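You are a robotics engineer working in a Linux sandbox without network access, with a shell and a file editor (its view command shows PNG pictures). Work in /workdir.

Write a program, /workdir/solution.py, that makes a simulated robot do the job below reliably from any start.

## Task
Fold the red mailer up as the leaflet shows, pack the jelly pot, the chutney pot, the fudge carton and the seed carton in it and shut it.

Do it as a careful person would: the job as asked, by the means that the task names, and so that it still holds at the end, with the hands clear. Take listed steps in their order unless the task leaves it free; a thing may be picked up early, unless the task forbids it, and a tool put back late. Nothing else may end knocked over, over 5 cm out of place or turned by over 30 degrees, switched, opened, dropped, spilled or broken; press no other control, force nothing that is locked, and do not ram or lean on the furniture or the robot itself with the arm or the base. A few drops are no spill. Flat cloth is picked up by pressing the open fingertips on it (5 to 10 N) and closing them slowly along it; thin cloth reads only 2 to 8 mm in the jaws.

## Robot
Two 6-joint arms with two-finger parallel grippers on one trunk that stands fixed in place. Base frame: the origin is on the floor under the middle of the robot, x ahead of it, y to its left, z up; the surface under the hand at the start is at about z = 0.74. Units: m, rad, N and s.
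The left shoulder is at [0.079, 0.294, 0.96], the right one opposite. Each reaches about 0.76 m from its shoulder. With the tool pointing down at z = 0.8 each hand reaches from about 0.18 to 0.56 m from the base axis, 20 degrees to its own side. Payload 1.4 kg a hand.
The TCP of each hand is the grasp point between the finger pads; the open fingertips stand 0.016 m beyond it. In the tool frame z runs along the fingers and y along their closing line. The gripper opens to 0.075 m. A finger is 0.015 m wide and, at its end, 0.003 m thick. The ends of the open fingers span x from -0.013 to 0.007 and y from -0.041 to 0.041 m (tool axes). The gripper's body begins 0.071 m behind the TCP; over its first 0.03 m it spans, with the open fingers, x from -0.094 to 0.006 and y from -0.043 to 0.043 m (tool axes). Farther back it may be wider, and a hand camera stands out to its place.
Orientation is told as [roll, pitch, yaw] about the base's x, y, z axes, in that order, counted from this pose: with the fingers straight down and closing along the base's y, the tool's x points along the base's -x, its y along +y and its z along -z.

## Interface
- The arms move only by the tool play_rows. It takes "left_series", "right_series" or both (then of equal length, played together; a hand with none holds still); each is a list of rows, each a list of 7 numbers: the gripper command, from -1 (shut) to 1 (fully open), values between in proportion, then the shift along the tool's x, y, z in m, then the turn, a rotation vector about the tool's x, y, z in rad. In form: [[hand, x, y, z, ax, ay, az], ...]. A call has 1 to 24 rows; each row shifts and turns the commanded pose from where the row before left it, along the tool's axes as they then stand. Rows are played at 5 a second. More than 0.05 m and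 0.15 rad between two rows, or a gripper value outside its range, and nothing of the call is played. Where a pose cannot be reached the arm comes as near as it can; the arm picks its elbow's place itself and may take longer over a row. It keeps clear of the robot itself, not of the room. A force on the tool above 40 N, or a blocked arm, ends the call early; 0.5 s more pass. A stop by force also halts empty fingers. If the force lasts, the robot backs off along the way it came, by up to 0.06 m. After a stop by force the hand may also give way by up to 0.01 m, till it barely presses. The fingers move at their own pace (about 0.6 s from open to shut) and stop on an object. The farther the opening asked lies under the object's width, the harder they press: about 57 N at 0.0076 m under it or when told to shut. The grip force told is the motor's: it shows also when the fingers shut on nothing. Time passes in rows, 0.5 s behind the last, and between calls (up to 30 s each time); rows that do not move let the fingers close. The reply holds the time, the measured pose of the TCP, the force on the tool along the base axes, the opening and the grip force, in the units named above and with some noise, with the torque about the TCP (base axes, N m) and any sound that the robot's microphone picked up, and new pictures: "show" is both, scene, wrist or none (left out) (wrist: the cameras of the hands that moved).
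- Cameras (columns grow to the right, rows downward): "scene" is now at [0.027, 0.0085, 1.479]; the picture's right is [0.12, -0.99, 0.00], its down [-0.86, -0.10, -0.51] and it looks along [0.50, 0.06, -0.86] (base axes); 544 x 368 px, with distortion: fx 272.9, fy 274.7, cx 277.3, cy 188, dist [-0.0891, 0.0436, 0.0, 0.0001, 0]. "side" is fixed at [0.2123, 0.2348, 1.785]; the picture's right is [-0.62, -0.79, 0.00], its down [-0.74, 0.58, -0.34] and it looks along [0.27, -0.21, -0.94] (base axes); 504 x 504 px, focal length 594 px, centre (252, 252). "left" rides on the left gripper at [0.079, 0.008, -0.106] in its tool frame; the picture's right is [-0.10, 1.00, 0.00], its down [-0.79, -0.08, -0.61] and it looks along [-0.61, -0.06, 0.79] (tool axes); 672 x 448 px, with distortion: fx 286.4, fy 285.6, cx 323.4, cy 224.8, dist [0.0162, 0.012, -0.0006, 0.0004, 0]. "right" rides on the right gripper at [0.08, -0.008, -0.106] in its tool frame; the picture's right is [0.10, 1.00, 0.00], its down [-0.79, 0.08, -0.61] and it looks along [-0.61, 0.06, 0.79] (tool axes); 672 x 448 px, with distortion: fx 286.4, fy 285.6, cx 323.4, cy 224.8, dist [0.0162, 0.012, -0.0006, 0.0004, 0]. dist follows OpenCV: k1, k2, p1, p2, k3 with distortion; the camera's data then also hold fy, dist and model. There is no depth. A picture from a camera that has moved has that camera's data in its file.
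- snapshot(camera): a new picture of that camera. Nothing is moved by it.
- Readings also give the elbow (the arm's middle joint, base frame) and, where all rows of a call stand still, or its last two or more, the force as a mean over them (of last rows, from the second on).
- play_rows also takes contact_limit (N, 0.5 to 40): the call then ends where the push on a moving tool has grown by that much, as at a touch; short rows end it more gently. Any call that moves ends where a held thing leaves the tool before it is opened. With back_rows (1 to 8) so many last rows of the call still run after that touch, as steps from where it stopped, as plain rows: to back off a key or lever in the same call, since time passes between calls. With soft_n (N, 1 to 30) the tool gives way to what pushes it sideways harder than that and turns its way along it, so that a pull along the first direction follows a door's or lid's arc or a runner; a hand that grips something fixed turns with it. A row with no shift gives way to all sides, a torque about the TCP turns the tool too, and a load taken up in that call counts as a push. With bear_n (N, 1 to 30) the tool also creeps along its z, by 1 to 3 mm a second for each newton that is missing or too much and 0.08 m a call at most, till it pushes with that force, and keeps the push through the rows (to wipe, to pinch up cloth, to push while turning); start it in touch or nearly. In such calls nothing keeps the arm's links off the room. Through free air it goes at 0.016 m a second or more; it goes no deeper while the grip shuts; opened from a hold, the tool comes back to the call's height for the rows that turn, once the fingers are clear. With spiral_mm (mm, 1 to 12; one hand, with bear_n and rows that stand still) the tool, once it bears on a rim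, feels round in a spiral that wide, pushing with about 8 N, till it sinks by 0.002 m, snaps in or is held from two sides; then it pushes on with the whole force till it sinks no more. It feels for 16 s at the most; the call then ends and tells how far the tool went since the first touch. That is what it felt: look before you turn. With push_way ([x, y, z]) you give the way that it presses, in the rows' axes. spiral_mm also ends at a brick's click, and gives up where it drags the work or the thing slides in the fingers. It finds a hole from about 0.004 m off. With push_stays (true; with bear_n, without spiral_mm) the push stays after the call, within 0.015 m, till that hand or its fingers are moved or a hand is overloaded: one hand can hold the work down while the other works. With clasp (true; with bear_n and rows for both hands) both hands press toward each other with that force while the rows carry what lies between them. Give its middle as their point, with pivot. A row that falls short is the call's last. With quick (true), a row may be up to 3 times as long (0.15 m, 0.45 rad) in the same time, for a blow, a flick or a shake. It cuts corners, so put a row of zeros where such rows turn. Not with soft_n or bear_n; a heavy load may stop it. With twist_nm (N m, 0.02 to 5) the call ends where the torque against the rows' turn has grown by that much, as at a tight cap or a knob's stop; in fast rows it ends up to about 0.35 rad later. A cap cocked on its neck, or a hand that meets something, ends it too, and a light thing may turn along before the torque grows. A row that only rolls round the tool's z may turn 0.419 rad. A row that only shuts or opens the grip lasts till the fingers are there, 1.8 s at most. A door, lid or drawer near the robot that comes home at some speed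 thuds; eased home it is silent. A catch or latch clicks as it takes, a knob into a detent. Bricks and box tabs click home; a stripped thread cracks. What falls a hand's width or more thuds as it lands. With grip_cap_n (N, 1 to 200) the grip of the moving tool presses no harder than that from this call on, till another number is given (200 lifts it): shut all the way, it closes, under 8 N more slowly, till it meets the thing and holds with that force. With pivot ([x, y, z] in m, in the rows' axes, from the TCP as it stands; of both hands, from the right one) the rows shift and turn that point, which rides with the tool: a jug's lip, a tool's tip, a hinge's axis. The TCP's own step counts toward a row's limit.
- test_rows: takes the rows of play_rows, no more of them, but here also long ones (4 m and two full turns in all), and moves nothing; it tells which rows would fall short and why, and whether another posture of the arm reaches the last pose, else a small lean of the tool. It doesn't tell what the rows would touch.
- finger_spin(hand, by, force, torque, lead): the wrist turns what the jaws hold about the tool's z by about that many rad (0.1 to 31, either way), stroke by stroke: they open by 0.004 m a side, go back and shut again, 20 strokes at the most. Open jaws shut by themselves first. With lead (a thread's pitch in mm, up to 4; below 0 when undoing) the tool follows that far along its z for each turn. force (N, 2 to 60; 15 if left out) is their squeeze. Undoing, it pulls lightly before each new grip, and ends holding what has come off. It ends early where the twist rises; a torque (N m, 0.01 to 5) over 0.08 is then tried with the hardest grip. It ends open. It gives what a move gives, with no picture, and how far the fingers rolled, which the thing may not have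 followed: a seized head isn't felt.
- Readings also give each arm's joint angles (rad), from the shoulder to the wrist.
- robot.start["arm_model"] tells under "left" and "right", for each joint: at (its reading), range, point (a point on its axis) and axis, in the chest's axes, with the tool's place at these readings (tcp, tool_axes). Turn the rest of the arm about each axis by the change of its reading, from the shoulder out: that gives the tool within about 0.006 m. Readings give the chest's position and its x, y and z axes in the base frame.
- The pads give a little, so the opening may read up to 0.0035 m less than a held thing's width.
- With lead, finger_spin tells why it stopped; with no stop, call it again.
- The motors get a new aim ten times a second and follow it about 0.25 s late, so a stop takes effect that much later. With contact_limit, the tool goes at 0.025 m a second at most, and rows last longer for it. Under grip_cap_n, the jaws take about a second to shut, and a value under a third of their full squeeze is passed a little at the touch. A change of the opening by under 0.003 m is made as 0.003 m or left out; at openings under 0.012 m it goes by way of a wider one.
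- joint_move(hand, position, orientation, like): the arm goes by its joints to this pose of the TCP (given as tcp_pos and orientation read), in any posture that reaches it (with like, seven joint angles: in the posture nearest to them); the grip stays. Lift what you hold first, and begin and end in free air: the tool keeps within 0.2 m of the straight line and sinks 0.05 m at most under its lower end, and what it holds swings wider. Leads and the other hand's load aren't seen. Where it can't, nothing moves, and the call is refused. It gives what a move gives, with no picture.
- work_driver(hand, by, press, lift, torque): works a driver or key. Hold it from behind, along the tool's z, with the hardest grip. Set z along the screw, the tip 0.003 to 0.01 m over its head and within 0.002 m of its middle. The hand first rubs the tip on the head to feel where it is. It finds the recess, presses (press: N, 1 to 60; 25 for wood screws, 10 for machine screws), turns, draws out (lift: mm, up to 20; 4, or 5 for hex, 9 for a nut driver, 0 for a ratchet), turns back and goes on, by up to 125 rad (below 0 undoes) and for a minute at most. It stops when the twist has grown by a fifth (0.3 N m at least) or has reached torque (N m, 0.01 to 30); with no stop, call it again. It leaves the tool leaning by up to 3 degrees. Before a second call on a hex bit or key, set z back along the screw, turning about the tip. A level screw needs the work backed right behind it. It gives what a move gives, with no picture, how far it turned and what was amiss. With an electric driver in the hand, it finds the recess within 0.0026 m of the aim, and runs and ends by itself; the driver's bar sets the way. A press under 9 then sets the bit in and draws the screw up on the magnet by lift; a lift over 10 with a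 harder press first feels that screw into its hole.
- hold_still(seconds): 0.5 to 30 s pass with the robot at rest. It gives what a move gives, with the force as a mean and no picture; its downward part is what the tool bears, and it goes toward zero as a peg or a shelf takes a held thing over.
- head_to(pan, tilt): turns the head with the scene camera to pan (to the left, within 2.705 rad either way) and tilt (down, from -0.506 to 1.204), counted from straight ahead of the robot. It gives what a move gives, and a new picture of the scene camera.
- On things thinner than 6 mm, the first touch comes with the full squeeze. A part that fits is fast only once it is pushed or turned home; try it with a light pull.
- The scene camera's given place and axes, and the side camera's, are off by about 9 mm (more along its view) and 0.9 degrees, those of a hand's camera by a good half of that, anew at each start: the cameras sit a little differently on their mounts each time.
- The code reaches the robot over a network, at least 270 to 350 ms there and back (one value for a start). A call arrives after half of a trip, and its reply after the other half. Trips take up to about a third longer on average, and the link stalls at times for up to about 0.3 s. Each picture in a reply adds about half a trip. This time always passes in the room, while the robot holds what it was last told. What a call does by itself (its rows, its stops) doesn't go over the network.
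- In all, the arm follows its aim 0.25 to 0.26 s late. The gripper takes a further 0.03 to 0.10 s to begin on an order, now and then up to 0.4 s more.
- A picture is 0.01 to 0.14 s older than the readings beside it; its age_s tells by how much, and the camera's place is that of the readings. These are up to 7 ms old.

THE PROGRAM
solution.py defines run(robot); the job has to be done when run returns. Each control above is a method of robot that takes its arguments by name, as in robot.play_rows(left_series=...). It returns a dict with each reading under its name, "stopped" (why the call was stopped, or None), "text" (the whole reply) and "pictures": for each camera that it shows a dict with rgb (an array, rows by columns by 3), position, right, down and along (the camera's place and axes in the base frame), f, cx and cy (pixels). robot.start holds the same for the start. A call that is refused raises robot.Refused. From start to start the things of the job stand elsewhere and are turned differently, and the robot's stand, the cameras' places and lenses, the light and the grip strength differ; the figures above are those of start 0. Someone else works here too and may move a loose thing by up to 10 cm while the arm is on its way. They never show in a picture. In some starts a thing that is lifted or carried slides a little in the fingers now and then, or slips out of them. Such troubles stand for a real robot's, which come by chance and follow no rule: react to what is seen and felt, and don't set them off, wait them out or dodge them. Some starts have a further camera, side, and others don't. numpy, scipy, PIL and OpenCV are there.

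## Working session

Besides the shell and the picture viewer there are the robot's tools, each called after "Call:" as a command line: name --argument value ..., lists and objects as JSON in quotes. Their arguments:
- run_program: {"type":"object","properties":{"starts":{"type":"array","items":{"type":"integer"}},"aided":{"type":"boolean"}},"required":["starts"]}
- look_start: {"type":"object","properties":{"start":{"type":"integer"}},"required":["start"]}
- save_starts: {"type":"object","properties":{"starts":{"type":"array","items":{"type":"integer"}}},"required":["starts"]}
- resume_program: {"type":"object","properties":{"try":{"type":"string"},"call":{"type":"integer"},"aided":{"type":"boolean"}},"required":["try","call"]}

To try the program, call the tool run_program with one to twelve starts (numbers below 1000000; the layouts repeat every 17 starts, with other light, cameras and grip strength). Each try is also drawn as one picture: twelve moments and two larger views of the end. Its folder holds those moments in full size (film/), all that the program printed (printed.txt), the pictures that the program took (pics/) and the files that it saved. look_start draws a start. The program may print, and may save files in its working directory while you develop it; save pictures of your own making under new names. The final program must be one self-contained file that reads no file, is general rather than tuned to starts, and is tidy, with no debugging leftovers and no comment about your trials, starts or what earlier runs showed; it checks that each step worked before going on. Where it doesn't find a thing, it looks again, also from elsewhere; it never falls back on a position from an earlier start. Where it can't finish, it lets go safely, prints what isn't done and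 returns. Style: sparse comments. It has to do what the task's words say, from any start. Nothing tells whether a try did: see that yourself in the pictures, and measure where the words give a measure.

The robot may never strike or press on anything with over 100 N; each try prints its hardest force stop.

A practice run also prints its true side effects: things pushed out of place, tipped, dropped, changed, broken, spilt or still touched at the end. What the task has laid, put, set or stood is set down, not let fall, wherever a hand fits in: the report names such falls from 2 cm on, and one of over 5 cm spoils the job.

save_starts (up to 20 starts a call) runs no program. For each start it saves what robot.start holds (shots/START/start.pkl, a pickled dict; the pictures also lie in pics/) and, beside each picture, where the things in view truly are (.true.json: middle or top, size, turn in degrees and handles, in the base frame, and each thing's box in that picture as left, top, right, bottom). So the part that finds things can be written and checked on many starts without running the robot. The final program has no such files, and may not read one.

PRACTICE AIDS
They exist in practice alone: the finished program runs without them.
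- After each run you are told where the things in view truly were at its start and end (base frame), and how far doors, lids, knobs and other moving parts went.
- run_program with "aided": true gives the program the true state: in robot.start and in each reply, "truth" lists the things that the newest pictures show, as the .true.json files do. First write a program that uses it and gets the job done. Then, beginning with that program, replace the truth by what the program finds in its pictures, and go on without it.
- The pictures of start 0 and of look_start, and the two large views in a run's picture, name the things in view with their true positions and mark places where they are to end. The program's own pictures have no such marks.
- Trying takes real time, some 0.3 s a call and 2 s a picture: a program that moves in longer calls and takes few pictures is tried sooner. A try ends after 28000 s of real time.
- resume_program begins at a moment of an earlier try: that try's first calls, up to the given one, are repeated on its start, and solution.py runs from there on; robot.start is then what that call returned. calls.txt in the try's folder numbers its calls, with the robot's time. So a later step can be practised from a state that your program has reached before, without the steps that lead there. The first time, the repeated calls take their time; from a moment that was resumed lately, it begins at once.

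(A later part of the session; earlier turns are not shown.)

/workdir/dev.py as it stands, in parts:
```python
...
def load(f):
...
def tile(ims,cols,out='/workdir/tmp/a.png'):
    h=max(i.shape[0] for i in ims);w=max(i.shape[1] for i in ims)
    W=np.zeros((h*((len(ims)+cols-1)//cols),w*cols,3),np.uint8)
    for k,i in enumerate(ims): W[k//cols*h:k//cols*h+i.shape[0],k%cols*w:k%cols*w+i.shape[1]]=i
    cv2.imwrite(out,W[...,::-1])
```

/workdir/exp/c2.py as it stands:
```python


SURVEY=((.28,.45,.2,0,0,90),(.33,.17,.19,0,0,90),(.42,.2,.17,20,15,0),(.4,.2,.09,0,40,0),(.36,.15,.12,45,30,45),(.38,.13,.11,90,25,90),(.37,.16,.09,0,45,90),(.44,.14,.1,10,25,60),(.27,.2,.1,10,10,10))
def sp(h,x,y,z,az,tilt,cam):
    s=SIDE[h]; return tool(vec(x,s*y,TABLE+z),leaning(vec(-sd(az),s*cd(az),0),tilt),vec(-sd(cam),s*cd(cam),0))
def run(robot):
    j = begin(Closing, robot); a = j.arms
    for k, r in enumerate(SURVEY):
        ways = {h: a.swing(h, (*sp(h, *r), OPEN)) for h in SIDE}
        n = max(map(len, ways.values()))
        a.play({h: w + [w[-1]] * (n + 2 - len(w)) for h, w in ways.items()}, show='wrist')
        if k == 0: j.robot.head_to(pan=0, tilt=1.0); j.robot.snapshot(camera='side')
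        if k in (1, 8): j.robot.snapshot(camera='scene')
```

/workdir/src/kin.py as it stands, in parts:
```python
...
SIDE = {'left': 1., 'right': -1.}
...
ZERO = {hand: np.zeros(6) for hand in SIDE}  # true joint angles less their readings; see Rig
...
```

Call:
run_program --starts '[9,3,102,104,106,107,109,114,115,116]' --aided true

```text
start 9: the program ran to its end; ended at 36 s after 13 calls; force stops 0; side effects: none; picture: runs/058_start9/film.png
truly, at the start (base frame, m): red mailer middle [0.377, -0.114, 0.741], turned -80.0 degrees; jelly pot middle [0.328, 0.328, 0.756], turned -15.0 degrees; red mailer inside top [0.381, -0.114, 0.743], turned -80.0 degrees; chutney pot middle [0.538, 0.393, 0.756], turned 62.0 degrees; fudge carton middle [0.326, -0.467, 0.75], turned 87.0 degrees; seed carton middle [0.398, -0.538, 0.749], turned -38.0 degrees; red mailer left front ear middle [0.27, -0.005, 0.741], turned to -0.0 degrees (shut 90.0, open 0.0); red mailer left wall top middle [0.349, 0.048, 0.741], turned to 0.0 degrees (shut 90.0, open 0.0); red mailer left inner wall middle [0.343, 0.079, 0.741], turned to 0.0 degrees (shut 90.0, open 0.0); red mailer left outer wall middle [0.354, 0.016, 0.741], turned to -0.0 degrees (shut 90.0, open 0.0); red mailer front wall middle [0.291, -0.13, 0.741], turned to 0.0 degrees (shut 90.0, open 0.0); red mailer left back ear middle [0.441, 0.025, 0.741], turned to 0.0 degrees (shut 90.0, open 0.0); red mailer right front ear middle [0.314, -0.253, 0.741], turned to -0.0 degrees (shut 90.0, open 0.0); red mailer right outer wall middle [0.4, -0.245, 0.741], turned to -0.0 degrees (shut 90.0, open 0.0); red mailer right wall top middle [0.406, -0.277, 0.741], turned to 0.0 degrees (shut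 90.0, open 0.0); red mailer right inner wall middle [0.412, -0.308, 0.741], turned to 0.0 degrees (shut 90.0, open 0.0)
truly, at the end (base frame, m): red mailer middle [0.377, -0.114, 0.741], turned -80.0 degrees; jelly pot middle [0.328, 0.328, 0.756], turned -15.0 degrees; red mailer inside top [0.381, -0.114, 0.743], turned -80.0 degrees; chutney pot middle [0.538, 0.393, 0.756], turned 62.0 degrees; fudge carton middle [0.326, -0.467, 0.75], turned 87.0 degrees; seed carton middle [0.398, -0.538, 0.749], turned -38.0 degrees; red mailer right front ear middle [0.314, -0.253, 0.741], turned to -0.0 degrees (shut 90.0, open 0.0); red mailer front wall middle [0.291, -0.13, 0.741], turned to 0.0 degrees (shut 90.0, open 0.0); red mailer right outer wall middle [0.4, -0.245, 0.741], turned to -0.0 degrees (shut 90.0, open 0.0); red mailer left inner wall middle [0.343, 0.079, 0.741], turned to 0.0 degrees (shut 90.0, open 0.0); red mailer right wall top middle [0.406, -0.277, 0.741], turned to 0.0 degrees (shut 90.0, open 0.0); red mailer left wall top middle [0.349, 0.048, 0.741], turned to 0.0 degrees (shut 90.0, open 0.0); red mailer right inner wall middle [0.412, -0.308, 0.741], turned to 0.0 degrees (shut 90.0, open 0.0); red mailer left front ear middle [0.27, -0.005, 0.741], turned to -0.0 degrees (shut 90.0, open 0.0); red mailer left outer wall middle [0.354, 0.016, 0.741], turned to -0.0 degrees (shut 90.0, open 0.0); red mailer right back ear middle [0.485, -0.223, 0.741], turned to 0.0 degrees (shut 90.0, open 0.0)
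truly, parts that move: red mailer left front ear turns from 90 (shut) to 0 (open) degrees: -0 at the start, -0 to -0 on the way, -0 at the end; red mailer left wall top turns from 90 (shut) to 0 (open) degrees: 0 at the start, 0 to 0 on the way, 0 at the end; red mailer left inner wall turns from 90 (shut) to 0 (open) degrees: 0 at the start, 0 to 0 on the way, 0 at the end; red mailer left outer wall turns from 90 (shut) to 0 (open) degrees: -0 at the start, -0 to -0 on the way, -0 at the end; red mailer front wall turns from 90 (shut) to 0 (open) degrees: 0 at the start, 0 to 0 on the way, 0 at the end; red mailer left back ear turns from 90 (shut) to 0 (open) degrees: 0 at the start, 0 to 0 on the way, 0 at the end; red mailer right front ear turns from 90 (shut) to 0 (open) degrees: -0 at the start, -0 to -0 on the way, -0 at the end; red mailer right outer wall turns from 90 (shut) to 0 (open) degrees: -0 at the start, -0 to -0 on the way, -0 at the end

start 3: the program ran to its end; ended at 37 s after 13 calls; force stops 0; side effects: none; picture: runs/058_start3/film.png
truly, at the start (base frame, m): red mailer middle [0.35, -0.067, 0.741], turned 8.0 degrees; jelly pot middle [0.228, 0.238, 0.756], turned -139.0 degrees; red mailer inside top [0.35, -0.063, 0.743], turned 8.0 degrees; chutney pot middle [0.332, 0.264, 0.756], turned 80.0 degrees; fudge carton middle [0.351, -0.333, 0.75], turned -131.0 degrees; seed carton middle [0.438, -0.341, 0.749], turned -140.0 degrees; red mailer front wall middle [0.363, -0.154, 0.741], turned to 0.0 degrees (shut 90.0, open 0.0); red mailer lid middle [0.325, 0.106, 0.741], turned to -0.0 degrees (shut 90.0, open 0.0); red mailer back wall middle [0.338, 0.02, 0.741], turned to -0.0 degrees (shut 90.0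, open 0.0); red mailer tuck flap middle [0.314, 0.188, 0.741], turned to -0.0 degrees (shut 90.0, open 0.0); red mailer left lid wing middle [0.213, 0.091, 0.741], turned to 0.0 degrees (shut 90.0, open 0.0); red mailer left front ear middle [0.238, -0.17, 0.741], turned to -0.0 degrees (shut 90.0, open 0.0); red mailer right lid wing middle [0.438, 0.123, 0.741], turned to 0.0 degrees (shut 90.0, open 0.0); red mailer left back ear middle [0.213, 0.001, 0.741], turned to 0.0 degrees (shut 90.0, open 0.0); red mailer right front ear middle [0.487, -0.135, 0.741], turned to -0.0 degrees (shut 90.0, open 0.0); red mailer right back ear middle [0.463, 0.037, 0.741], turned to 0.0 degrees (shut 90.0, open 0.0)
truly, at the end (base frame, m): red mailer middle [0.35, -0.067, 0.741], turned 8.0 degrees; jelly pot middle [0.228, 0.238, 0.756], turned -139.0 degrees; red mailer inside top [0.35, -0.063, 0.743], turned 8.0 degrees; chutney pot middle [0.332, 0.264, 0.756], turned 80.0 degrees; fudge carton middle [0.351, -0.333, 0.75], turned -131.0 degrees; seed carton middle [0.438, -0.341, 0.749], turned -140.0 degrees; red mailer left front ear middle [0.238, -0.17, 0.741], turned to -0.0 degrees (shut 90.0, open 0.0); red mailer tuck flap middle [0.314, 0.188, 0.741], turned to -0.0 degrees (shut 90.0, open 0.0); red mailer front wall middle [0.363, -0.154, 0.741], turned to 0.0 degrees (shut 90.0, open 0.0); red mailer lid middle [0.325, 0.106, 0.741], turned to -0.0 degrees (shut 90.0, open 0.0); red mailer left lid wing middle [0.213, 0.091, 0.741], turned to 0.0 degrees (shut 90.0, open 0.0); red mailer left outer wall middle [0.219, -0.086, 0.741], turned to -0.0 degrees (shut 90.0, open 0.0); red mailer left wall top middle [0.187, -0.09, 0.741], turned to -0.0 degrees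 (shut 90.0, open 0.0); red mailer left inner wall middle [0.156, -0.095, 0.741], turned to -0.0 degrees (shut 90.0, open 0.0); red mailer right lid wing middle [0.438, 0.123, 0.741], turned to 0.0 degrees (shut 90.0, open 0.0); red mailer back wall middle [0.338, 0.02, 0.741], turned to -0.0 degrees (shut 90.0, open 0.0)
truly, parts that move: red mailer front wall turns from 90 (shut) to 0 (open) degrees: 0 at the start, 0 to 0 on the way, 0 at the end; red mailer lid turns from 90 (shut) to 0 (open) degrees: -0 at the start, -0 to -0 on the way, -0 at the end; red mailer back wall turns from 90 (shut) to 0 (open) degrees: -0 at the start, -0 to -0 on the way, -0 at the end; red mailer tuck flap turns from 90 (shut) to 0 (open) degrees: -0 at the start, -0 to -0 on the way, -0 at the end; red mailer left lid wing turns from 90 (shut) to 0 (open) degrees: 0 at the start, 0 to 0 on the way, 0 at the end; red mailer left front ear turns from 90 (shut) to 0 (open) degrees: -0 at the start, -0 to -0 on the way, -0 at the end; red mailer right lid wing turns from 90 (shut) to 0 (open) degrees: 0 at the start, 0 to 0 on the way, 0 at the end; red mailer left back ear turns from 90 (shut) to 0 (open) degrees: 0 at the start, 0 to 0 on the way, 0 at the end

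start 102: the program ran to its end; ended at 36 s after 13 calls; force stops 0; side effects: none; picture: runs/058_start102/film.png
truly, at the start (base frame, m): red mailer middle [0.458, 0.014, 0.741], turned 86.0 degrees; jelly pot middle [0.567, 0.356, 0.756], turned -75.0 degrees; red mailer inside top [0.454, 0.014, 0.743], turned 86.0 degrees; chutney pot middle [0.376, 0.307, 0.756], turned 141.0 degrees; fudge carton middle [0.553, -0.221, 0.75], turned -166.0 degrees; seed carton middle [0.343, -0.291, 0.749], turned -130.0 degrees; red mailer left lid wing middle [0.274, -0.086, 0.741], turned to 0.0 degrees (shut 90.0, open 0.0); red mailer left back ear middle [0.361, -0.105, 0.741], turned to 0.0 degrees (shut 90.0, open 0.0); red mailer right lid wing middle [0.291, 0.14, 0.741], turned to 0.0 degrees (shut 90.0, open 0.0); red mailer right back ear middle [0.381, 0.146, 0.741], turned to 0.0 degrees (shut 90.0, open 0.0); red mailer left wall top middle [0.445, -0.151, 0.741], turned to 0.0 degrees (shut 90.0, open 0.0); red mailer left outer wall middle [0.447, -0.118, 0.741], turned to -0.0 degrees (shut 90.0, open 0.0); red mailer left inner wall middle [0.442, -0.182, 0.741], turned to 0.0 degrees (shut 90.0, open 0.0); red mailer lid middle [0.284, 0.027, 0.741], turned to -0.0 degrees (shut 90.0, open 0.0); red mailer back wall middle [0.37, 0.02, 0.741], turned to -0.0 degrees (shut 90.0, open 0.0); red mailer tuck flap middle [0.201, 0.033, 0.741], turned to -0.0 degrees (shut 90.0, open 0.0)
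truly, at the end (base frame, m): red mailer middle [0.458, 0.014, 0.741], turned 86.0 degrees; jelly pot middle [0.567, 0.356, 0.756], turned -75.0 degrees; red mailer inside top [0.454, 0.014, 0.743], turned 86.0 degrees; chutney pot middle [0.376, 0.307, 0.756], turned 141.0 degrees; fudge carton middle [0.553, -0.221, 0.75], turned -166.0 degrees; seed carton middle [0.343, -0.291, 0.749], turned -130.0 degrees; red mailer right lid wing middle [0.291, 0.14, 0.741], turned to 0.0 degrees (shut 90.0, open 0.0); red mailer left lid wing middle [0.274, -0.086, 0.741], turned to 0.0 degrees (shut 90.0, open 0.0); red mailer right back ear middle [0.381, 0.146, 0.741], turned to 0.0 degrees (shut 90.0, open 0.0); red mailer left back ear middle [0.361, -0.105, 0.741], turned to 0.0 degrees (shut 90.0, open 0.0); red mailer left inner wall middle [0.442, -0.182, 0.741], turned to 0.0 degrees (shut 90.0, open 0.0); red mailer lid middle [0.284, 0.027, 0.741], turned to -0.0 degrees (shut 90.0, open 0.0); red mailer tuck flap middle [0.201, 0.033, 0.741], turned to -0.0 degrees (shut 90.0, open 0.0); red mailer left wall top middle [0.445, -0.151, 0.741], turned to 0.0 degrees (shut 90.0, open 0.0); red mailer left outer wall middle [0.447, -0.118, 0.741], turned to -0.0 degrees (shut 90.0, open 0.0); red mailer right wall top middle [0.47, 0.178, 0.741], turned to 0.0 degrees (shut 90.0, open 0.0)
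truly, parts that move: red mailer left lid wing turns from 90 (shut) to 0 (open) degrees: 0 at the start, 0 to 0 on the way, 0 at the end; red mailer left back ear turns from 90 (shut) to 0 (open) degrees: 0 at the start, 0 to 0 on the way, 0 at the end; red mailer right lid wing turns from 90 (shut) to 0 (open) degrees: 0 at the start, 0 to 0 on the way, 0 at the end; red mailer right back ear turns from 90 (shut) to 0 (open) degrees: 0 at the start, 0 to 0 on the way, 0 at the end; red mailer left wall top turns from 90 (shut) to 0 (open) degrees: 0 at the start, 0 to 0 on the way, 0 at the end; red mailer left outer wall turns from 90 (shut) to 0 (open) degrees: -0 at the start, -0 to -0 on the way, -0 at the end; red mailer left inner wall turns from 90 (shut) to 0 (open) degrees: 0 at the start, 0 to 0 on the way, 0 at the end; red mailer lid turns from 90 (shut) to 0 (open) degrees: -0 at the start, -0 to -0 on the way, -0 at the end

start 104: the program ran to its end; ended at 37 s after 13 calls; force stops 0; side effects: none; picture: runs/058_start104/film.png
truly, at the start (base frame, m): red mailer middle [0.421, 0.091, 0.741], turned -121.0 degrees; jelly pot middle [0.417, 0.463, 0.756], turned -19.0 degrees; red mailer inside top [0.424, 0.089, 0.743], turned -121.0 degrees; chutney pot middle [0.453, 0.342, 0.756], turned 159.0 degrees; fudge carton middle [0.355, -0.297, 0.75], turned 103.0 degrees; seed carton middle [0.461, -0.35, 0.749], turned 33.0 degrees; red mailer right inner wall middle [0.319, -0.077, 0.741], turned to 0.0 degrees (shut 90.0, open 0.0); red mailer right wall top middle [0.335, -0.05, 0.741], turned to 0.0 degrees (shut 90.0, open 0.0); red mailer right outer wall middle [0.352, -0.023, 0.741], turned to -0.0 degrees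 (shut 90.0, open 0.0); red mailer left front ear middle [0.411, 0.244, 0.741], turned to -0.0 degrees (shut 90.0, open 0.0); red mailer front wall middle [0.345, 0.136, 0.741], turned to 0.0 degrees (shut 90.0, open 0.0); red mailer right back ear middle [0.43, -0.062, 0.741], turned to 0.0 degrees (shut 90.0, open 0.0); red mailer right front ear middle [0.281, 0.028, 0.741], turned to -0.0 degrees (shut 90.0, open 0.0); red mailer left outer wall middle [0.489, 0.204, 0.741], turned to -0.0 degrees (shut 90.0, open 0.0); red mailer left wall top middle [0.506, 0.232, 0.741], turned to 0.0 degrees (shut 90.0, open 0.0); red mailer right lid wing middle [0.512, -0.097, 0.741], turned to 0.0 degrees (shut 90.0, open 0.0)
truly, at the end (base frame, m): red mailer middle [0.421, 0.091, 0.741], turned -121.0 degrees; jelly pot middle [0.417, 0.463, 0.756], turned -19.0 degrees; red mailer inside top [0.424, 0.089, 0.743], turned -121.0 degrees; chutney pot middle [0.453, 0.342, 0.756], turned 159.0 degrees; fudge carton middle [0.355, -0.297, 0.75], turned 103.0 degrees; seed carton middle [0.461, -0.35, 0.749], turned 33.0 degrees; red mailer front wall middle [0.345, 0.136, 0.741], turned to 0.0 degrees (shut 90.0, open 0.0); red mailer right inner wall middle [0.319, -0.077, 0.741], turned to 0.0 degrees (shut 90.0, open 0.0); red mailer left front ear middle [0.411, 0.244, 0.741], turned to -0.0 degrees (shut 90.0, open 0.0); red mailer right wall top middle [0.335, -0.05, 0.741], turned to 0.0 degrees (shut 90.0, open 0.0); red mailer right front ear middle [0.281, 0.028, 0.741], turned to -0.0 degrees (shut 90.0, open 0.0); red mailer right outer wall middle [0.352, -0.023, 0.741], turned to -0.0 degrees (shut 90.0, open 0.0); red mailer right back ear middle [0.43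, -0.062, 0.741], turned to 0.0 degrees (shut 90.0, open 0.0); red mailer left outer wall middle [0.489, 0.204, 0.741], turned to -0.0 degrees (shut 90.0, open 0.0); red mailer left wall top middle [0.506, 0.232, 0.741], turned to 0.0 degrees (shut 90.0, open 0.0); red mailer left inner wall middle [0.522, 0.259, 0.741], turned to 0.0 degrees (shut 90.0, open 0.0)
truly, parts that move: red mailer right inner wall turns from 90 (shut) to 0 (open) degrees: 0 at the start, 0 to 0 on the way, 0 at the end; red mailer right wall top turns from 90 (shut) to 0 (open) degrees: 0 at the start, 0 to 0 on the way, 0 at the end; red mailer right outer wall turns from 90 (shut) to 0 (open) degrees: -0 at the start, -0 to -0 on the way, -0 at the end; red mailer left front ear turns from 90 (shut) to 0 (open) degrees: -0 at the start, -0 to -0 on the way, -0 at the end; red mailer front wall turns from 90 (shut) to 0 (open) degrees: 0 at the start, 0 to 0 on the way, 0 at the end; red mailer right back ear turns from 90 (shut) to 0 (open) degrees: 0 at the start, 0 to 0 on the way, 0 at the end; red mailer right front ear turns from 90 (shut) to 0 (open) degrees: -0 at the start, -0 to -0 on the way, -0 at the end; red mailer left outer wall turns from 90 (shut) to 0 (open) degrees: -0 at the start, -0 to -0 on the way, -0 at the end

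start 106: the program ran to its end; ended at 36 s after 13 calls; force stops 0; side effects: none; picture: runs/058_start106/film.png
truly, at the start (base frame, m): red mailer middle [0.489, 0.062, 0.741], turned -40.0 degrees; jelly pot middle [0.388, 0.514, 0.756], turned -126.0 degrees; red mailer inside top [0.492, 0.065, 0.743], turned -40.0 degrees; chutney pot middle [0.501, 0.368, 0.756], turned -58.0 degrees; fudge carton middle [0.686, -0.193, 0.75], turned 161.0 degrees; seed carton middle [0.458, -0.266, 0.749], turned 65.0 degrees; red mailer left inner wall middle [0.338, 0.188, 0.741], turned to 0.0 degrees (shut 90.0, open 0.0); red mailer left wall top middle [0.363, 0.168, 0.741], turned to 0.0 degrees (shut 90.0, open 0.0); red mailer left outer wall middle [0.388, 0.147, 0.741], turned to -0.0 degrees (shut 90.0, open 0.0); red mailer left back ear middle [0.448, 0.209, 0.741], turned to 0.0 degrees (shut 90.0, open 0.0); red mailer left front ear middle [0.337, 0.076, 0.741], turned to -0.0 degrees (shut 90.0, open 0.0); red mailer left lid wing middle [0.515, 0.269, 0.741], turned to 0.0 degrees (shut 90.0, open 0.0); red mailer back wall middle [0.546, 0.129, 0.741], turned to -0.0 degrees (shut 90.0, open 0.0); red mailer front wall middle [0.432, -0.006, 0.741], turned to 0.0 degrees (shut 90.0, open 0.0); red mailer lid middle [0.601, 0.195, 0.741], turned to -0.0 degrees (shut 90.0, open 0.0); red mailer tuck flap middle [0.655, 0.258, 0.741], turned to -0.0 degrees (shut 90.0, open 0.0)
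truly, at the end (base frame, m): red mailer middle [0.489, 0.062, 0.741], turned -40.0 degrees; jelly pot middle [0.388, 0.514, 0.756], turned -126.0 degrees; red mailer inside top [0.492, 0.065, 0.743], turned -40.0 degrees; chutney pot middle [0.501, 0.368, 0.756], turned -58.0 degrees; fudge carton middle [0.686, -0.193, 0.75], turned 161.0 degrees; seed carton middle [0.458, -0.266, 0.749], turned 65.0 degrees; red mailer left inner wall middle [0.338, 0.188, 0.741], turned to 0.0 degrees (shut 90.0, open 0.0); red mailer left wall top middle [0.363, 0.168, 0.741], turned to 0.0 degrees (shut 90.0, open 0.0); red mailer left outer wall middle [0.388, 0.147, 0.741], turned to -0.0 degrees (shut 90.0, open 0.0); red mailer left front ear middle [0.337, 0.076, 0.741], turned to -0.0 degrees (shut 90.0, open 0.0); red mailer left back ear middle [0.448, 0.209, 0.741], turned to 0.0 degrees (shut 90.0, open 0.0); red mailer left lid wing middle [0.515, 0.269, 0.741], turned to 0.0 degrees (shut 90.0, open 0.0); red mailer front wall middle [0.432, -0.006, 0.741], turned to 0.0 degrees (shut 90.0, open 0.0); red mailer back wall middle [0.546, 0.129, 0.741], turned to -0.0 degrees (shut 90.0, open 0.0); red mailer right front ear middle [0.53, -0.086, 0.741], turned to -0.0 degrees (shut 90.0, open 0.0); red mailer lid middle [0.601, 0.195, 0.741], turned to -0.0 degrees (shut 90.0, open 0.0)
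truly, parts that move: red mailer left inner wall turns from 90 (shut) to 0 (open) degrees: 0 at the start, 0 to 0 on the way, 0 at the end; red mailer left wall top turns from 90 (shut) to 0 (open) degrees: 0 at the start, 0 to 0 on the way, 0 at the end; red mailer left outer wall turns from 90 (shut) to 0 (open) degrees: -0 at the start, -0 to -0 on the way, -0 at the end; red mailer left back ear turns from 90 (shut) to 0 (open) degrees: 0 at the start, 0 to 0 on the way, 0 at the end; red mailer left front ear turns from 90 (shut) to 0 (open) degrees: -0 at the start, -0 to -0 on the way, -0 at the end; red mailer left lid wing turns from 90 (shut) to 0 (open) degrees: 0 at the start, 0 to 0 on the way, 0 at the end; red mailer back wall turns from 90 (shut) to 0 (open) degrees: -0 at the start, -0 to -0 on the way, -0 at the end; red mailer front wall turns from 90 (shut) to 0 (open) degrees: 0 at the start, 0 to 0 on the way, 0 at the end

start 107: the program ran to its end; ended at 34 s after 13 calls; force stops 0; side effects: none; picture: runs/058_start107/film.png
truly, at the start (base frame, m): red mailer middle [0.462, -0.146, 0.741], turned -68.0 degrees; jelly pot middle [0.492, 0.144, 0.756], turned 25.0 degrees; red mailer inside top [0.466, -0.144, 0.743], turned -68.0 degrees; chutney pot middle [0.449, 0.257, 0.756], turned 133.0 degrees; fudge carton middle [0.631, -0.511, 0.75], turned 178.0 degrees; seed carton middle [0.49, -0.484, 0.749], turned 171.0 degrees; red mailer right front ear middle [0.43, -0.295, 0.741], turned to -0.0 degrees (shut 90.0, open 0.0); red mailer left inner wall middle [0.388, 0.037, 0.741], turned to 0.0 degrees (shut 90.0, open 0.0)
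truly, at the end (base frame, m): red mailer middle [0.462, -0.146, 0.741], turned -68.0 degrees; jelly pot middle [0.492, 0.144, 0.756], turned 25.0 degrees; red mailer inside top [0.466, -0.144, 0.743], turned -68.0 degrees; chutney pot middle [0.449, 0.257, 0.756], turned 133.0 degrees; fudge carton middle [0.631, -0.511, 0.75], turned 178.0 degrees; seed carton middle [0.49, -0.484, 0.749], turned 171.0 degrees; red mailer front wall middle [0.381, -0.179, 0.741], turned to 0.0 degrees (shut 90.0, open 0.0); red mailer left front ear middle [0.335, -0.061, 0.741], turned to -0.0 degrees (shut 90.0, open 0.0); red mailer right front ear middle [0.43, -0.295, 0.741], turned to -0.0 degrees (shut 90.0, open 0.0); red mailer left inner wall middle [0.388, 0.037, 0.741], turned to 0.0 degrees (shut 90.0, open 0.0); red mailer left wall top middle [0.4, 0.007, 0.741], turned to 0.0 degrees (shut 90.0, open 0.0); red mailer left outer wall middle [0.413, -0.023, 0.741], turned to -0.0 degrees (shut 90.0, open 0.0); red mailer right outer wall middle [0.512, -0.268, 0.741], turned to -0.0 degrees (shut 90.0, open 0.0); red mailer right wall top middle [0.525, -0.298, 0.741], turned to 0.0 degrees (shut 90.0, open 0.0); red mailer back wall middle [0.544, -0.112, 0.741], turned to -0.0 degrees (shut 90.0, open 0.0); red mailer right inner wall middle [0.537, -0.328, 0.741], turned to 0.0 degrees (shut 90.0, open 0.0)
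truly, parts that move: red mailer right front ear turns from 90 (shut) to 0 (open) degrees: -0 at the start, -0 to -0 on the way, -0 at the end; red mailer left inner wall turns from 90 (shut) to 0 (open) degrees: 0 at the start, 0 to 0 on the way, 0 at the end; red mailer right inner wall turns from 90 (shut) to 0 (open) degrees: 0 at the start, 0 to 0 on the way, 0 at the end; red mailer right wall top turns from 90 (shut) to 0 (open) degrees: 0 at the start, 0 to 0 on the way, 0 at the end; red mailer front wall turns from 90 (shut) to 0 (open) degrees: 0 at the start, 0 to 0 on the way, 0 at the end; red mailer right outer wall turns from 90 (shut) to 0 (open) degrees: -0 at the start, -0 to -0 on the way, -0 at the end; red mailer right back ear turns from 90 (shut) to 0 (open) degrees: 0 at the start, 0 to 0 on the way, 0 at the end; red mailer left front ear turns from 90 (shut) to 0 (open) degrees: -0 at the start, -0 to -0 on the way, -0 at the end

start 109: the program ran to its end; ended at 35 s after 13 calls; force stops 0; side effects: none; picture: runs/058_start109/film.png
truly, at the start (base frame, m): red mailer middle [0.453, 0.082, 0.741], turned -34.0 degrees; jelly pot middle [0.418, 0.341, 0.756], turned 16.0 degrees; red mailer inside top [0.455, 0.086, 0.743], turned -34.0 degrees; chutney pot middle [0.311, 0.334, 0.756], turned 78.0 degrees; fudge carton middle [0.571, -0.339, 0.75], turned 98.0 degrees; seed carton middle [0.513, -0.135, 0.749], turned -3.0 degrees; red mailer left wall top middle [0.317, 0.175, 0.741], turned to 0.0 degrees (shut 90.0, open 0.0); red mailer left inner wall middle [0.291, 0.193, 0.741], turned to 0.0 degrees (shut 90.0, open 0.0); red mailer left outer wall middle [0.344, 0.157, 0.741], turned to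 -0.0 degrees (shut 90.0, open 0.0); red mailer left front ear middle [0.3, 0.082, 0.741], turned to -0.0 degrees (shut 90.0, open 0.0); red mailer left back ear middle [0.398, 0.225, 0.741], turned to 0.0 degrees (shut 90.0, open 0.0); red mailer front wall middle [0.404, 0.01, 0.741], turned to 0.0 degrees (shut 90.0, open 0.0); red mailer back wall middle [0.503, 0.155, 0.741], turned to -0.0 degrees (shut 90.0, open 0.0); red mailer left lid wing middle [0.458, 0.291, 0.741], turned to 0.0 degrees (shut 90.0, open 0.0); red mailer lid middle [0.551, 0.226, 0.741], turned to -0.0 degrees (shut 90.0, open 0.0); red mailer right front ear middle [0.508, -0.06, 0.741], turned to -0.0 degrees (shut 90.0, open 0.0)
truly, at the end (base frame, m): red mailer middle [0.453, 0.082, 0.741], turned -34.0 degrees; jelly pot middle [0.418, 0.341, 0.756], turned 16.0 degrees; red mailer inside top [0.455, 0.086, 0.743], turned -34.0 degrees; chutney pot middle [0.311, 0.334, 0.756], turned 78.0 degrees; fudge carton middle [0.571, -0.339, 0.75], turned 98.0 degrees; seed carton middle [0.513, -0.135, 0.749], turned -3.0 degrees; red mailer left inner wall middle [0.291, 0.193, 0.741], turned to 0.0 degrees (shut 90.0, open 0.0); red mailer left wall top middle [0.317, 0.175, 0.741], turned to 0.0 degrees (shut 90.0, open 0.0); red mailer left outer wall middle [0.344, 0.157, 0.741], turned to -0.0 degrees (shut 90.0, open 0.0); red mailer left front ear middle [0.3, 0.082, 0.741], turned to -0.0 degrees (shut 90.0, open 0.0); red mailer left back ear middle [0.398, 0.225, 0.741], turned to 0.0 degrees (shut 90.0, open 0.0); red mailer left lid wing middle [0.458, 0.291, 0.741], turned to 0.0 degrees (shut 90.0, open 0.0); red mailer front wall middle [0.404, 0.01, 0.741], turned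 to 0.0 degrees (shut 90.0, open 0.0); red mailer back wall middle [0.503, 0.155, 0.741], turned to -0.0 degrees (shut 90.0, open 0.0); red mailer right front ear middle [0.508, -0.06, 0.741], turned to -0.0 degrees (shut 90.0, open 0.0); red mailer lid middle [0.551, 0.226, 0.741], turned to -0.0 degrees (shut 90.0, open 0.0)
truly, parts that move: red mailer left wall top turns from 90 (shut) to 0 (open) degrees: 0 at the start, 0 to 0 on the way, 0 at the end; red mailer left inner wall turns from 90 (shut) to 0 (open) degrees: 0 at the start, 0 to 0 on the way, 0 at the end; red mailer left outer wall turns from 90 (shut) to 0 (open) degrees: -0 at the start, -0 to -0 on the way, -0 at the end; red mailer left front ear turns from 90 (shut) to 0 (open) degrees: -0 at the start, -0 to -0 on the way, -0 at the end; red mailer left back ear turns from 90 (shut) to 0 (open) degrees: 0 at the start, 0 to 0 on the way, 0 at the end; red mailer front wall turns from 90 (shut) to 0 (open) degrees: 0 at the start, 0 to 0 on the way, 0 at the end; red mailer back wall turns from 90 (shut) to 0 (open) degrees: -0 at the start, -0 to -0 on the way, -0 at the end; red mailer left lid wing turns from 90 (shut) to 0 (open) degrees: 0 at the start, 0 to 0 on the way, 0 at the end

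start 114: the program ran to its end; ended at 37 s after 13 calls; force stops 0; side effects: none; picture: runs/058_start114/film.png
truly, at the start (base frame, m): red mailer middle [0.317, 0.119, 0.741], turned -105.0 degrees; jelly pot middle [0.342, 0.572, 0.756], turned 47.0 degrees; red mailer inside top [0.321, 0.118, 0.743], turned -105.0 degrees; chutney pot middle [0.319, 0.477, 0.756], turned -28.0 degrees; fudge carton middle [0.293, -0.172, 0.75], turned -124.0 degrees; seed carton middle [0.414, -0.138, 0.749], turned -97.0 degrees; red mailer right outer wall middle [0.282, -0.009, 0.741], turned to -0.0 degrees (shut 90.0, open 0.0); red mailer right wall top middle [0.273, -0.04, 0.741], turned to 0.0 degrees (shut 90.0, open 0.0); red mailer right front ear middle [0.2, 0.02, 0.741], turned to -0.0 degrees (shut 90.0, open 0.0); red mailer right inner wall middle [0.265, -0.071, 0.741], turned to 0.0 degrees (shut 90.0, open 0.0); red mailer right back ear middle [0.367, -0.026, 0.741], turned to 0.0 degrees (shut 90.0, open 0.0); red mailer front wall middle [0.232, 0.142, 0.741], turned to 0.0 degrees (shut 90.0, open 0.0); red mailer back wall middle [0.402, 0.095, 0.741], turned to -0.0 degrees (shut 90.0, open 0.0); red mailer left front ear middle [0.267, 0.263, 0.741], turned to -0.0 degrees (shut 90.0, open 0.0); red mailer right lid wing middle [0.456, -0.037, 0.741], turned to 0.0 degrees (shut 90.0, open 0.0); red mailer left inner wall middle [0.369, 0.308, 0.741], turned to 0.0 degrees (shut 90.0, open 0.0)
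truly, at the end (base frame, m): red mailer middle [0.317, 0.119, 0.741], turned -105.0 degrees; jelly pot middle [0.342, 0.572, 0.756], turned 47.0 degrees; red mailer inside top [0.321, 0.118, 0.743], turned -105.0 degrees; chutney pot middle [0.319, 0.477, 0.756], turned -28.0 degrees; fudge carton middle [0.293, -0.172, 0.75], turned -124.0 degrees; seed carton middle [0.414, -0.138, 0.749], turned -97.0 degrees; red mailer left front ear middle [0.267, 0.263, 0.741], turned to -0.0 degrees (shut 90.0, open 0.0); red mailer front wall middle [0.232, 0.142, 0.741], turned to 0.0 degrees (shut 90.0, open 0.0); red mailer left outer wall middle [0.352, 0.247, 0.741], turned to -0.0 degrees (shut 90.0, open 0.0); red mailer left wall top middle [0.361, 0.278, 0.741], turned to 0.0 degrees (shut 90.0, open 0.0); red mailer right inner wall middle [0.265, -0.071, 0.741], turned to 0.0 degrees (shut 90.0, open 0.0); red mailer left inner wall middle [0.369, 0.308, 0.741], turned to 0.0 degrees (shut 90.0, open 0.0); red mailer right wall top middle [0.273, -0.04, 0.741], turned to 0.0 degrees (shut 90.0, open 0.0); red mailer left back ear middle [0.434, 0.217, 0.741], turned to 0.0 degrees (shut 90.0, open 0.0); red mailer back wall middle [0.402, 0.095, 0.741], turned to -0.0 degrees (shut 90.0, open 0.0); red mailer right outer wall middle [0.282, -0.009, 0.741], turned to -0.0 degrees (shut 90.0, open 0.0)
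truly, parts that move: red mailer right outer wall turns from 90 (shut) to 0 (open) degrees: -0 at the start, -0 to -0 on the way, -0 at the end; red mailer right wall top turns from 90 (shut) to 0 (open) degrees: 0 at the start, 0 to 0 on the way, 0 at the end; red mailer right front ear turns from 90 (shut) to 0 (open) degrees: -0 at the start, -0 to -0 on the way, -0 at the end; red mailer right inner wall turns from 90 (shut) to 0 (open) degrees: 0 at the start, 0 to 0 on the way, 0 at the end; red mailer right back ear turns from 90 (shut) to 0 (open) degrees: 0 at the start, 0 to 0 on the way, 0 at the end; red mailer front wall turns from 90 (shut) to 0 (open) degrees: 0 at the start, 0 to 0 on the way, 0 at the end; red mailer back wall turns from 90 (shut) to 0 (open) degrees: -0 at the start, -0 to -0 on the way, -0 at the end; red mailer left front ear turns from 90 (shut) to 0 (open) degrees: -0 at the start, -0 to -0 on the way, -0 at the end

start 115: the program ran to its end; ended at 34 s after 13 calls; force stops 0; side effects: none; picture: runs/058_start115/film.png
truly, at the start (base frame, m): red mailer middle [0.439, -0.123, 0.741], turned -133.0 degrees; jelly pot middle [0.378, 0.131, 0.756], turned 4.0 degrees; red mailer inside top [0.442, -0.126, 0.743], turned -133.0 degrees; chutney pot middle [0.608, 0.267, 0.756], turned -154.0 degrees; fudge carton middle [0.437, -0.521, 0.75], turned -129.0 degrees; seed carton middle [0.508, -0.425, 0.749], turned 116.0 degrees; red mailer right wall top middle [0.327, -0.245, 0.741], turned to 0.0 degrees (shut 90.0, open 0.0); red mailer right inner wall middle [0.306, -0.268, 0.741], turned to 0.0 degrees (shut 90.0, open 0.0); red mailer right outer wall middle [0.349, -0.221, 0.741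], turned to -0.0 degrees (shut 90.0, open 0.0); red mailer right front ear middle [0.29, -0.157, 0.741], turned to -0.0 degrees (shut 90.0, open 0.0); red mailer right back ear middle [0.417, -0.275, 0.741], turned to 0.0 degrees (shut 90.0, open 0.0); red mailer front wall middle [0.375, -0.064, 0.741], turned to 0.0 degrees (shut 90.0, open 0.0); red mailer right lid wing middle [0.491, -0.326, 0.741], turned to 0.0 degrees (shut 90.0, open 0.0); red mailer back wall middle [0.504, -0.183, 0.741], turned to -0.0 degrees (shut 90.0, open 0.0); red mailer lid middle [0.567, -0.242, 0.741], turned to -0.0 degrees (shut 90.0, open 0.0); red mailer left outer wall middle [0.529, -0.026, 0.741], turned to -0.0 degrees (shut 90.0, open 0.0)
truly, at the end (base frame, m): red mailer middle [0.439, -0.123, 0.741], turned -133.0 degrees; jelly pot middle [0.378, 0.131, 0.756], turned 4.0 degrees; red mailer inside top [0.442, -0.126, 0.743], turned -133.0 degrees; chutney pot middle [0.608, 0.267, 0.756], turned -154.0 degrees; fudge carton middle [0.437, -0.521, 0.75], turned -129.0 degrees; seed carton middle [0.508, -0.425, 0.749], turned 116.0 degrees; red mailer right front ear middle [0.29, -0.157, 0.741], turned to -0.0 degrees (shut 90.0, open 0.0); red mailer right wall top middle [0.327, -0.245, 0.741], turned to 0.0 degrees (shut 90.0, open 0.0); red mailer right inner wall middle [0.306, -0.268, 0.741], turned to 0.0 degrees (shut 90.0, open 0.0); red mailer right outer wall middle [0.349, -0.221, 0.741], turned to -0.0 degrees (shut 90.0, open 0.0); red mailer right back ear middle [0.417, -0.275, 0.741], turned to 0.0 degrees (shut 90.0, open 0.0); red mailer front wall middle [0.375, -0.064, 0.741], turned to 0.0 degrees (shut 90.0, open 0.0); red mailer back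 wall middle [0.504, -0.183, 0.741], turned to -0.0 degrees (shut 90.0, open 0.0); red mailer right lid wing middle [0.491, -0.326, 0.741], turned to 0.0 degrees (shut 90.0, open 0.0); red mailer left front ear middle [0.461, 0.028, 0.741], turned to -0.0 degrees (shut 90.0, open 0.0); red mailer lid middle [0.567, -0.242, 0.741], turned to -0.0 degrees (shut 90.0, open 0.0)
truly, parts that move: red mailer right wall top turns from 90 (shut) to 0 (open) degrees: 0 at the start, 0 to 0 on the way, 0 at the end; red mailer right inner wall turns from 90 (shut) to 0 (open) degrees: 0 at the start, 0 to 0 on the way, 0 at the end; red mailer right outer wall turns from 90 (shut) to 0 (open) degrees: -0 at the start, -0 to -0 on the way, -0 at the end; red mailer right front ear turns from 90 (shut) to 0 (open) degrees: -0 at the start, -0 to -0 on the way, -0 at the end; red mailer right back ear turns from 90 (shut) to 0 (open) degrees: 0 at the start, 0 to 0 on the way, 0 at the end; red mailer front wall turns from 90 (shut) to 0 (open) degrees: 0 at the start, 0 to 0 on the way, 0 at the end; red mailer right lid wing turns from 90 (shut) to 0 (open) degrees: 0 at the start, 0 to 0 on the way, 0 at the end; red mailer back wall turns from 90 (shut) to 0 (open) degrees: -0 at the start, -0 to -0 on the way, -0 at the end

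start 116: the program ran to its end; ended at 37 s after 13 calls; force stops 0; side effects: none; picture: runs/058_start116/film.png
truly, at the start (base frame, m): red mailer middle [0.342, 0.012, 0.741], turned -85.0 degrees; jelly pot middle [0.488, 0.517, 0.756], turned -53.0 degrees; red mailer inside top [0.346, 0.012, 0.743], turned -85.0 degrees; chutney pot middle [0.26, 0.367, 0.756], turned 62.0 degrees; fudge carton middle [0.232, -0.222, 0.75], turned 9.0 degrees; seed carton middle [0.521, -0.237, 0.749], turned 57.0 degrees; red mailer left inner wall middle [0.325, 0.208, 0.741], turned to 0.0 degrees (shut 90.0, open 0.0); red mailer front wall middle [0.254, 0.004, 0.741], turned to 0.0 degrees (shut 90.0, open 0.0); red mailer left wall top middle [0.327, 0.176, 0.741], turned to 0.0 degrees (shut 90.0, open 0.0); red mailer right front ear middle [0.266, -0.121, 0.741], turned to -0.0 degrees (shut 90.0, open 0.0); red mailer left outer wall middle [0.33, 0.144, 0.741], turned to -0.0 degrees (shut 90.0, open 0.0); red mailer right outer wall middle [0.353, -0.12, 0.741], turned to -0.0 degrees (shut 90.0, open 0.0); red mailer left back ear middle [0.417, 0.145, 0.741], turned to 0.0 degrees (shut 90.0, open 0.0); red mailer left front ear middle [0.244, 0.13, 0.741], turned to -0.0 degrees (shut 90.0, open 0.0); red mailer right wall top middle [0.356, -0.153, 0.741], turned to 0.0 degrees (shut 90.0, open 0.0); red mailer right inner wall middle [0.359, -0.184, 0.741], turned to 0.0 degrees (shut 90.0, open 0.0)
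truly, at the end (base frame, m): red mailer middle [0.342, 0.012, 0.741], turned -85.0 degrees; jelly pot middle [0.488, 0.517, 0.756], turned -53.0 degrees; red mailer inside top [0.346, 0.012, 0.743], turned -85.0 degrees; chutney pot middle [0.26, 0.367, 0.756], turned 62.0 degrees; fudge carton middle [0.232, -0.222, 0.75], turned 9.0 degrees; seed carton middle [0.521, -0.237, 0.749], turned 57.0 degrees; red mailer left inner wall middle [0.325, 0.208, 0.741], turned to 0.0 degrees (shut 90.0, open 0.0); red mailer left wall top middle [0.327, 0.176, 0.741], turned to 0.0 degrees (shut 90.0, open 0.0); red mailer left front ear middle [0.244, 0.13, 0.741], turned to -0.0 degrees (shut 90.0, open 0.0); red mailer right front ear middle [0.266, -0.121, 0.741], turned to -0.0 degrees (shut 90.0, open 0.0); red mailer right inner wall middle [0.359, -0.184, 0.741], turned to 0.0 degrees (shut 90.0, open 0.0); red mailer left outer wall middle [0.33, 0.144, 0.741], turned to -0.0 degrees (shut 90.0, open 0.0); red mailer right wall top middle [0.356, -0.153, 0.741], turned to 0.0 degrees (shut 90.0, open 0.0); red mailer right outer wall middle [0.353, -0.12, 0.741], turned to -0.0 degrees (shut 90.0, open 0.0); red mailer left back ear middle [0.417, 0.145, 0.741], turned to 0.0 degrees (shut 90.0, open 0.0); red mailer right back ear middle [0.439, -0.106, 0.741], turned to 0.0 degrees (shut 90.0, open 0.0)
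truly, parts that move: red mailer left inner wall turns from 90 (shut) to 0 (open) degrees: 0 at the start, 0 to 0 on the way, 0 at the end; red mailer front wall turns from 90 (shut) to 0 (open) degrees: 0 at the start, 0 to 0 on the way, 0 at the end; red mailer left wall top turns from 90 (shut) to 0 (open) degrees: 0 at the start, 0 to 0 on the way, 0 at the end; red mailer right front ear turns from 90 (shut) to 0 (open) degrees: -0 at the start, -0 to -0 on the way, -0 at the end; red mailer left outer wall turns from 90 (shut) to 0 (open) degrees: -0 at the start, -0 to -0 on the way, -0 at the end; red mailer right outer wall turns from 90 (shut) to 0 (open) degrees: -0 at the start, -0 to -0 on the way, -0 at the end; red mailer left back ear turns from 90 (shut) to 0 (open) degrees: 0 at the start, 0 to 0 on the way, 0 at the end; red mailer left front ear turns from 90 (shut) to 0 (open) degrees: -0 at the start, -0 to -0 on the way, -0 at the end
```

```bash
cd /workdir
cat > tmp/v2.py <<'E'
from dev import *
import glob
ims=[]
for f in sorted(glob.glob('runs/058_*/log.pkl'))[:9]:
    L=load(f); ims.append([e['r']['pictures']['scene']['rgb'] for e in L if e['call']=='head_to'][0])
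tile(ims,3)
E
python3 tmp/v2.py
```

```text
(no output)
```

View /workdir/tmp/a.png

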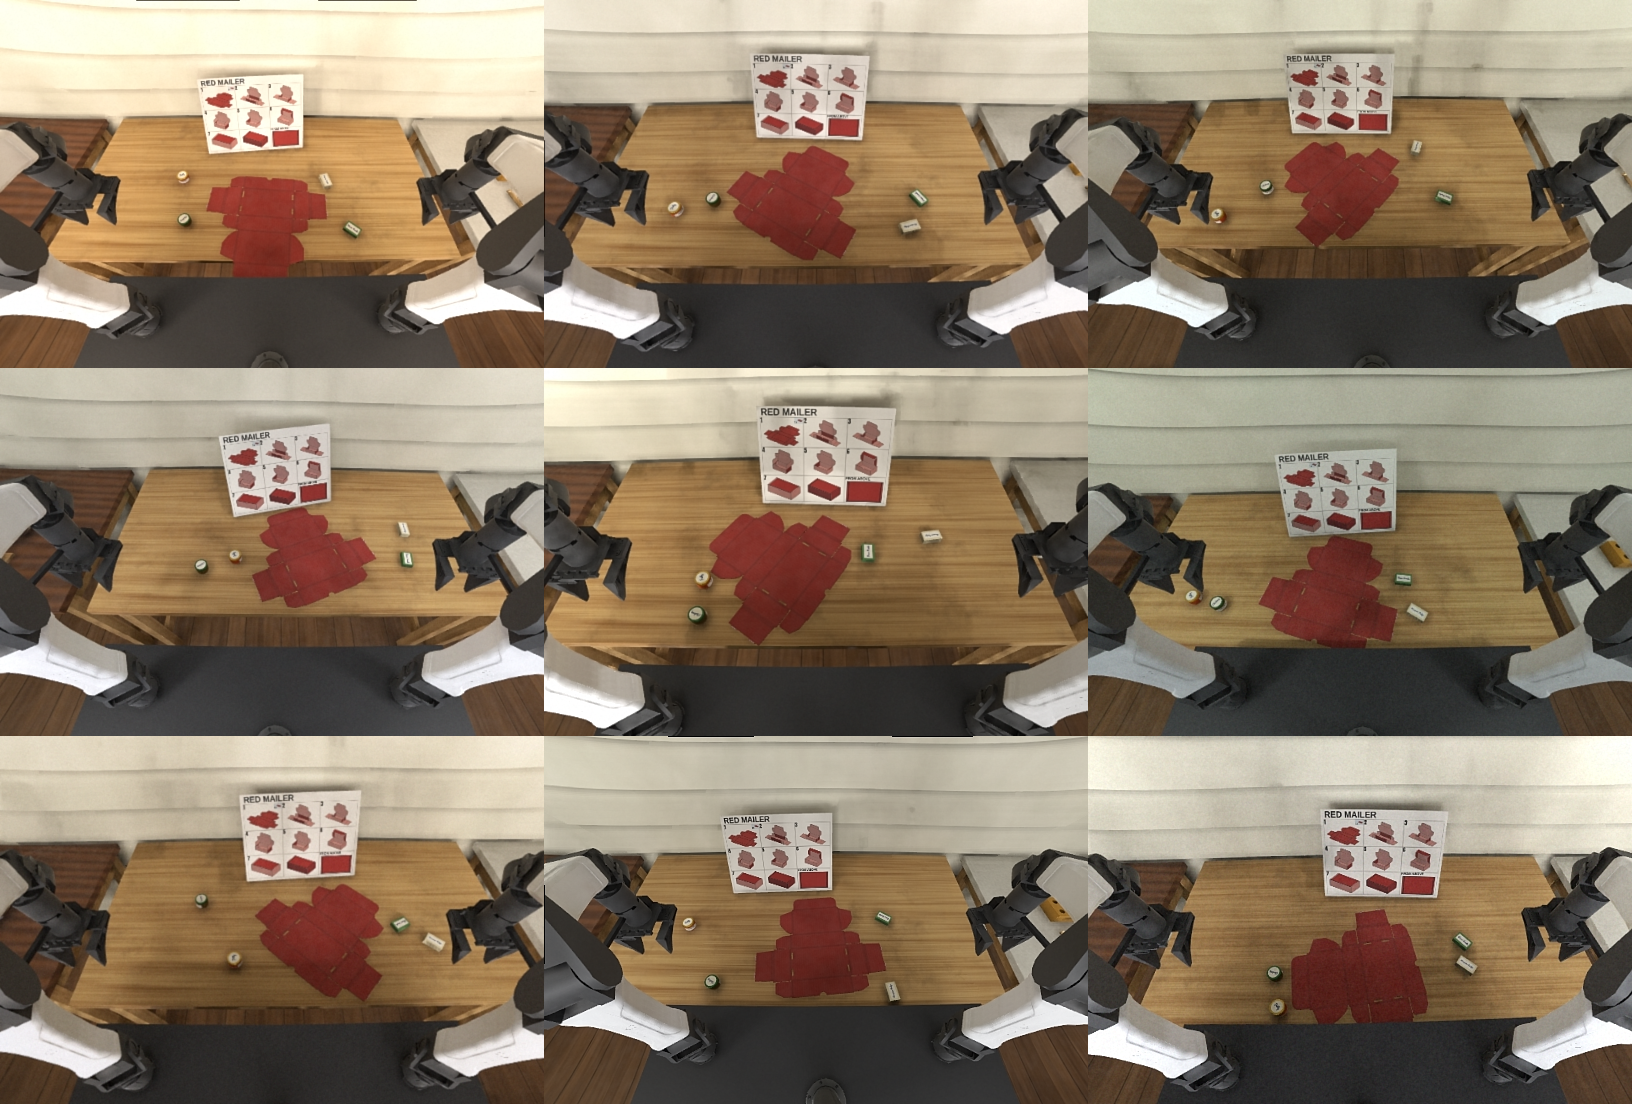

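```bash
cd /workdir && cat > tmp/v3.py <<'E'
from dev import *
import glob
ims=[]
for f in sorted(glob.glob('runs/058_*/log.pkl')):
    L=load(f)
    for h in SIDE:
        S=np.array([e['r']['pictures'][h]['rgb'] for e in L if e['r']['pictures'] and h in e['r']['pictures']],np.float32)
        w=(S[...,0]-.6*S[...,2]).mean(0)
        ims.append(np.repeat(np.clip(w[130:290,190:480]*2,0,255)[...,None],3,2).astype(np.uint8))
tile(ims,5)
E
python3 tmp/v3.py
```

```text
(no output)
```

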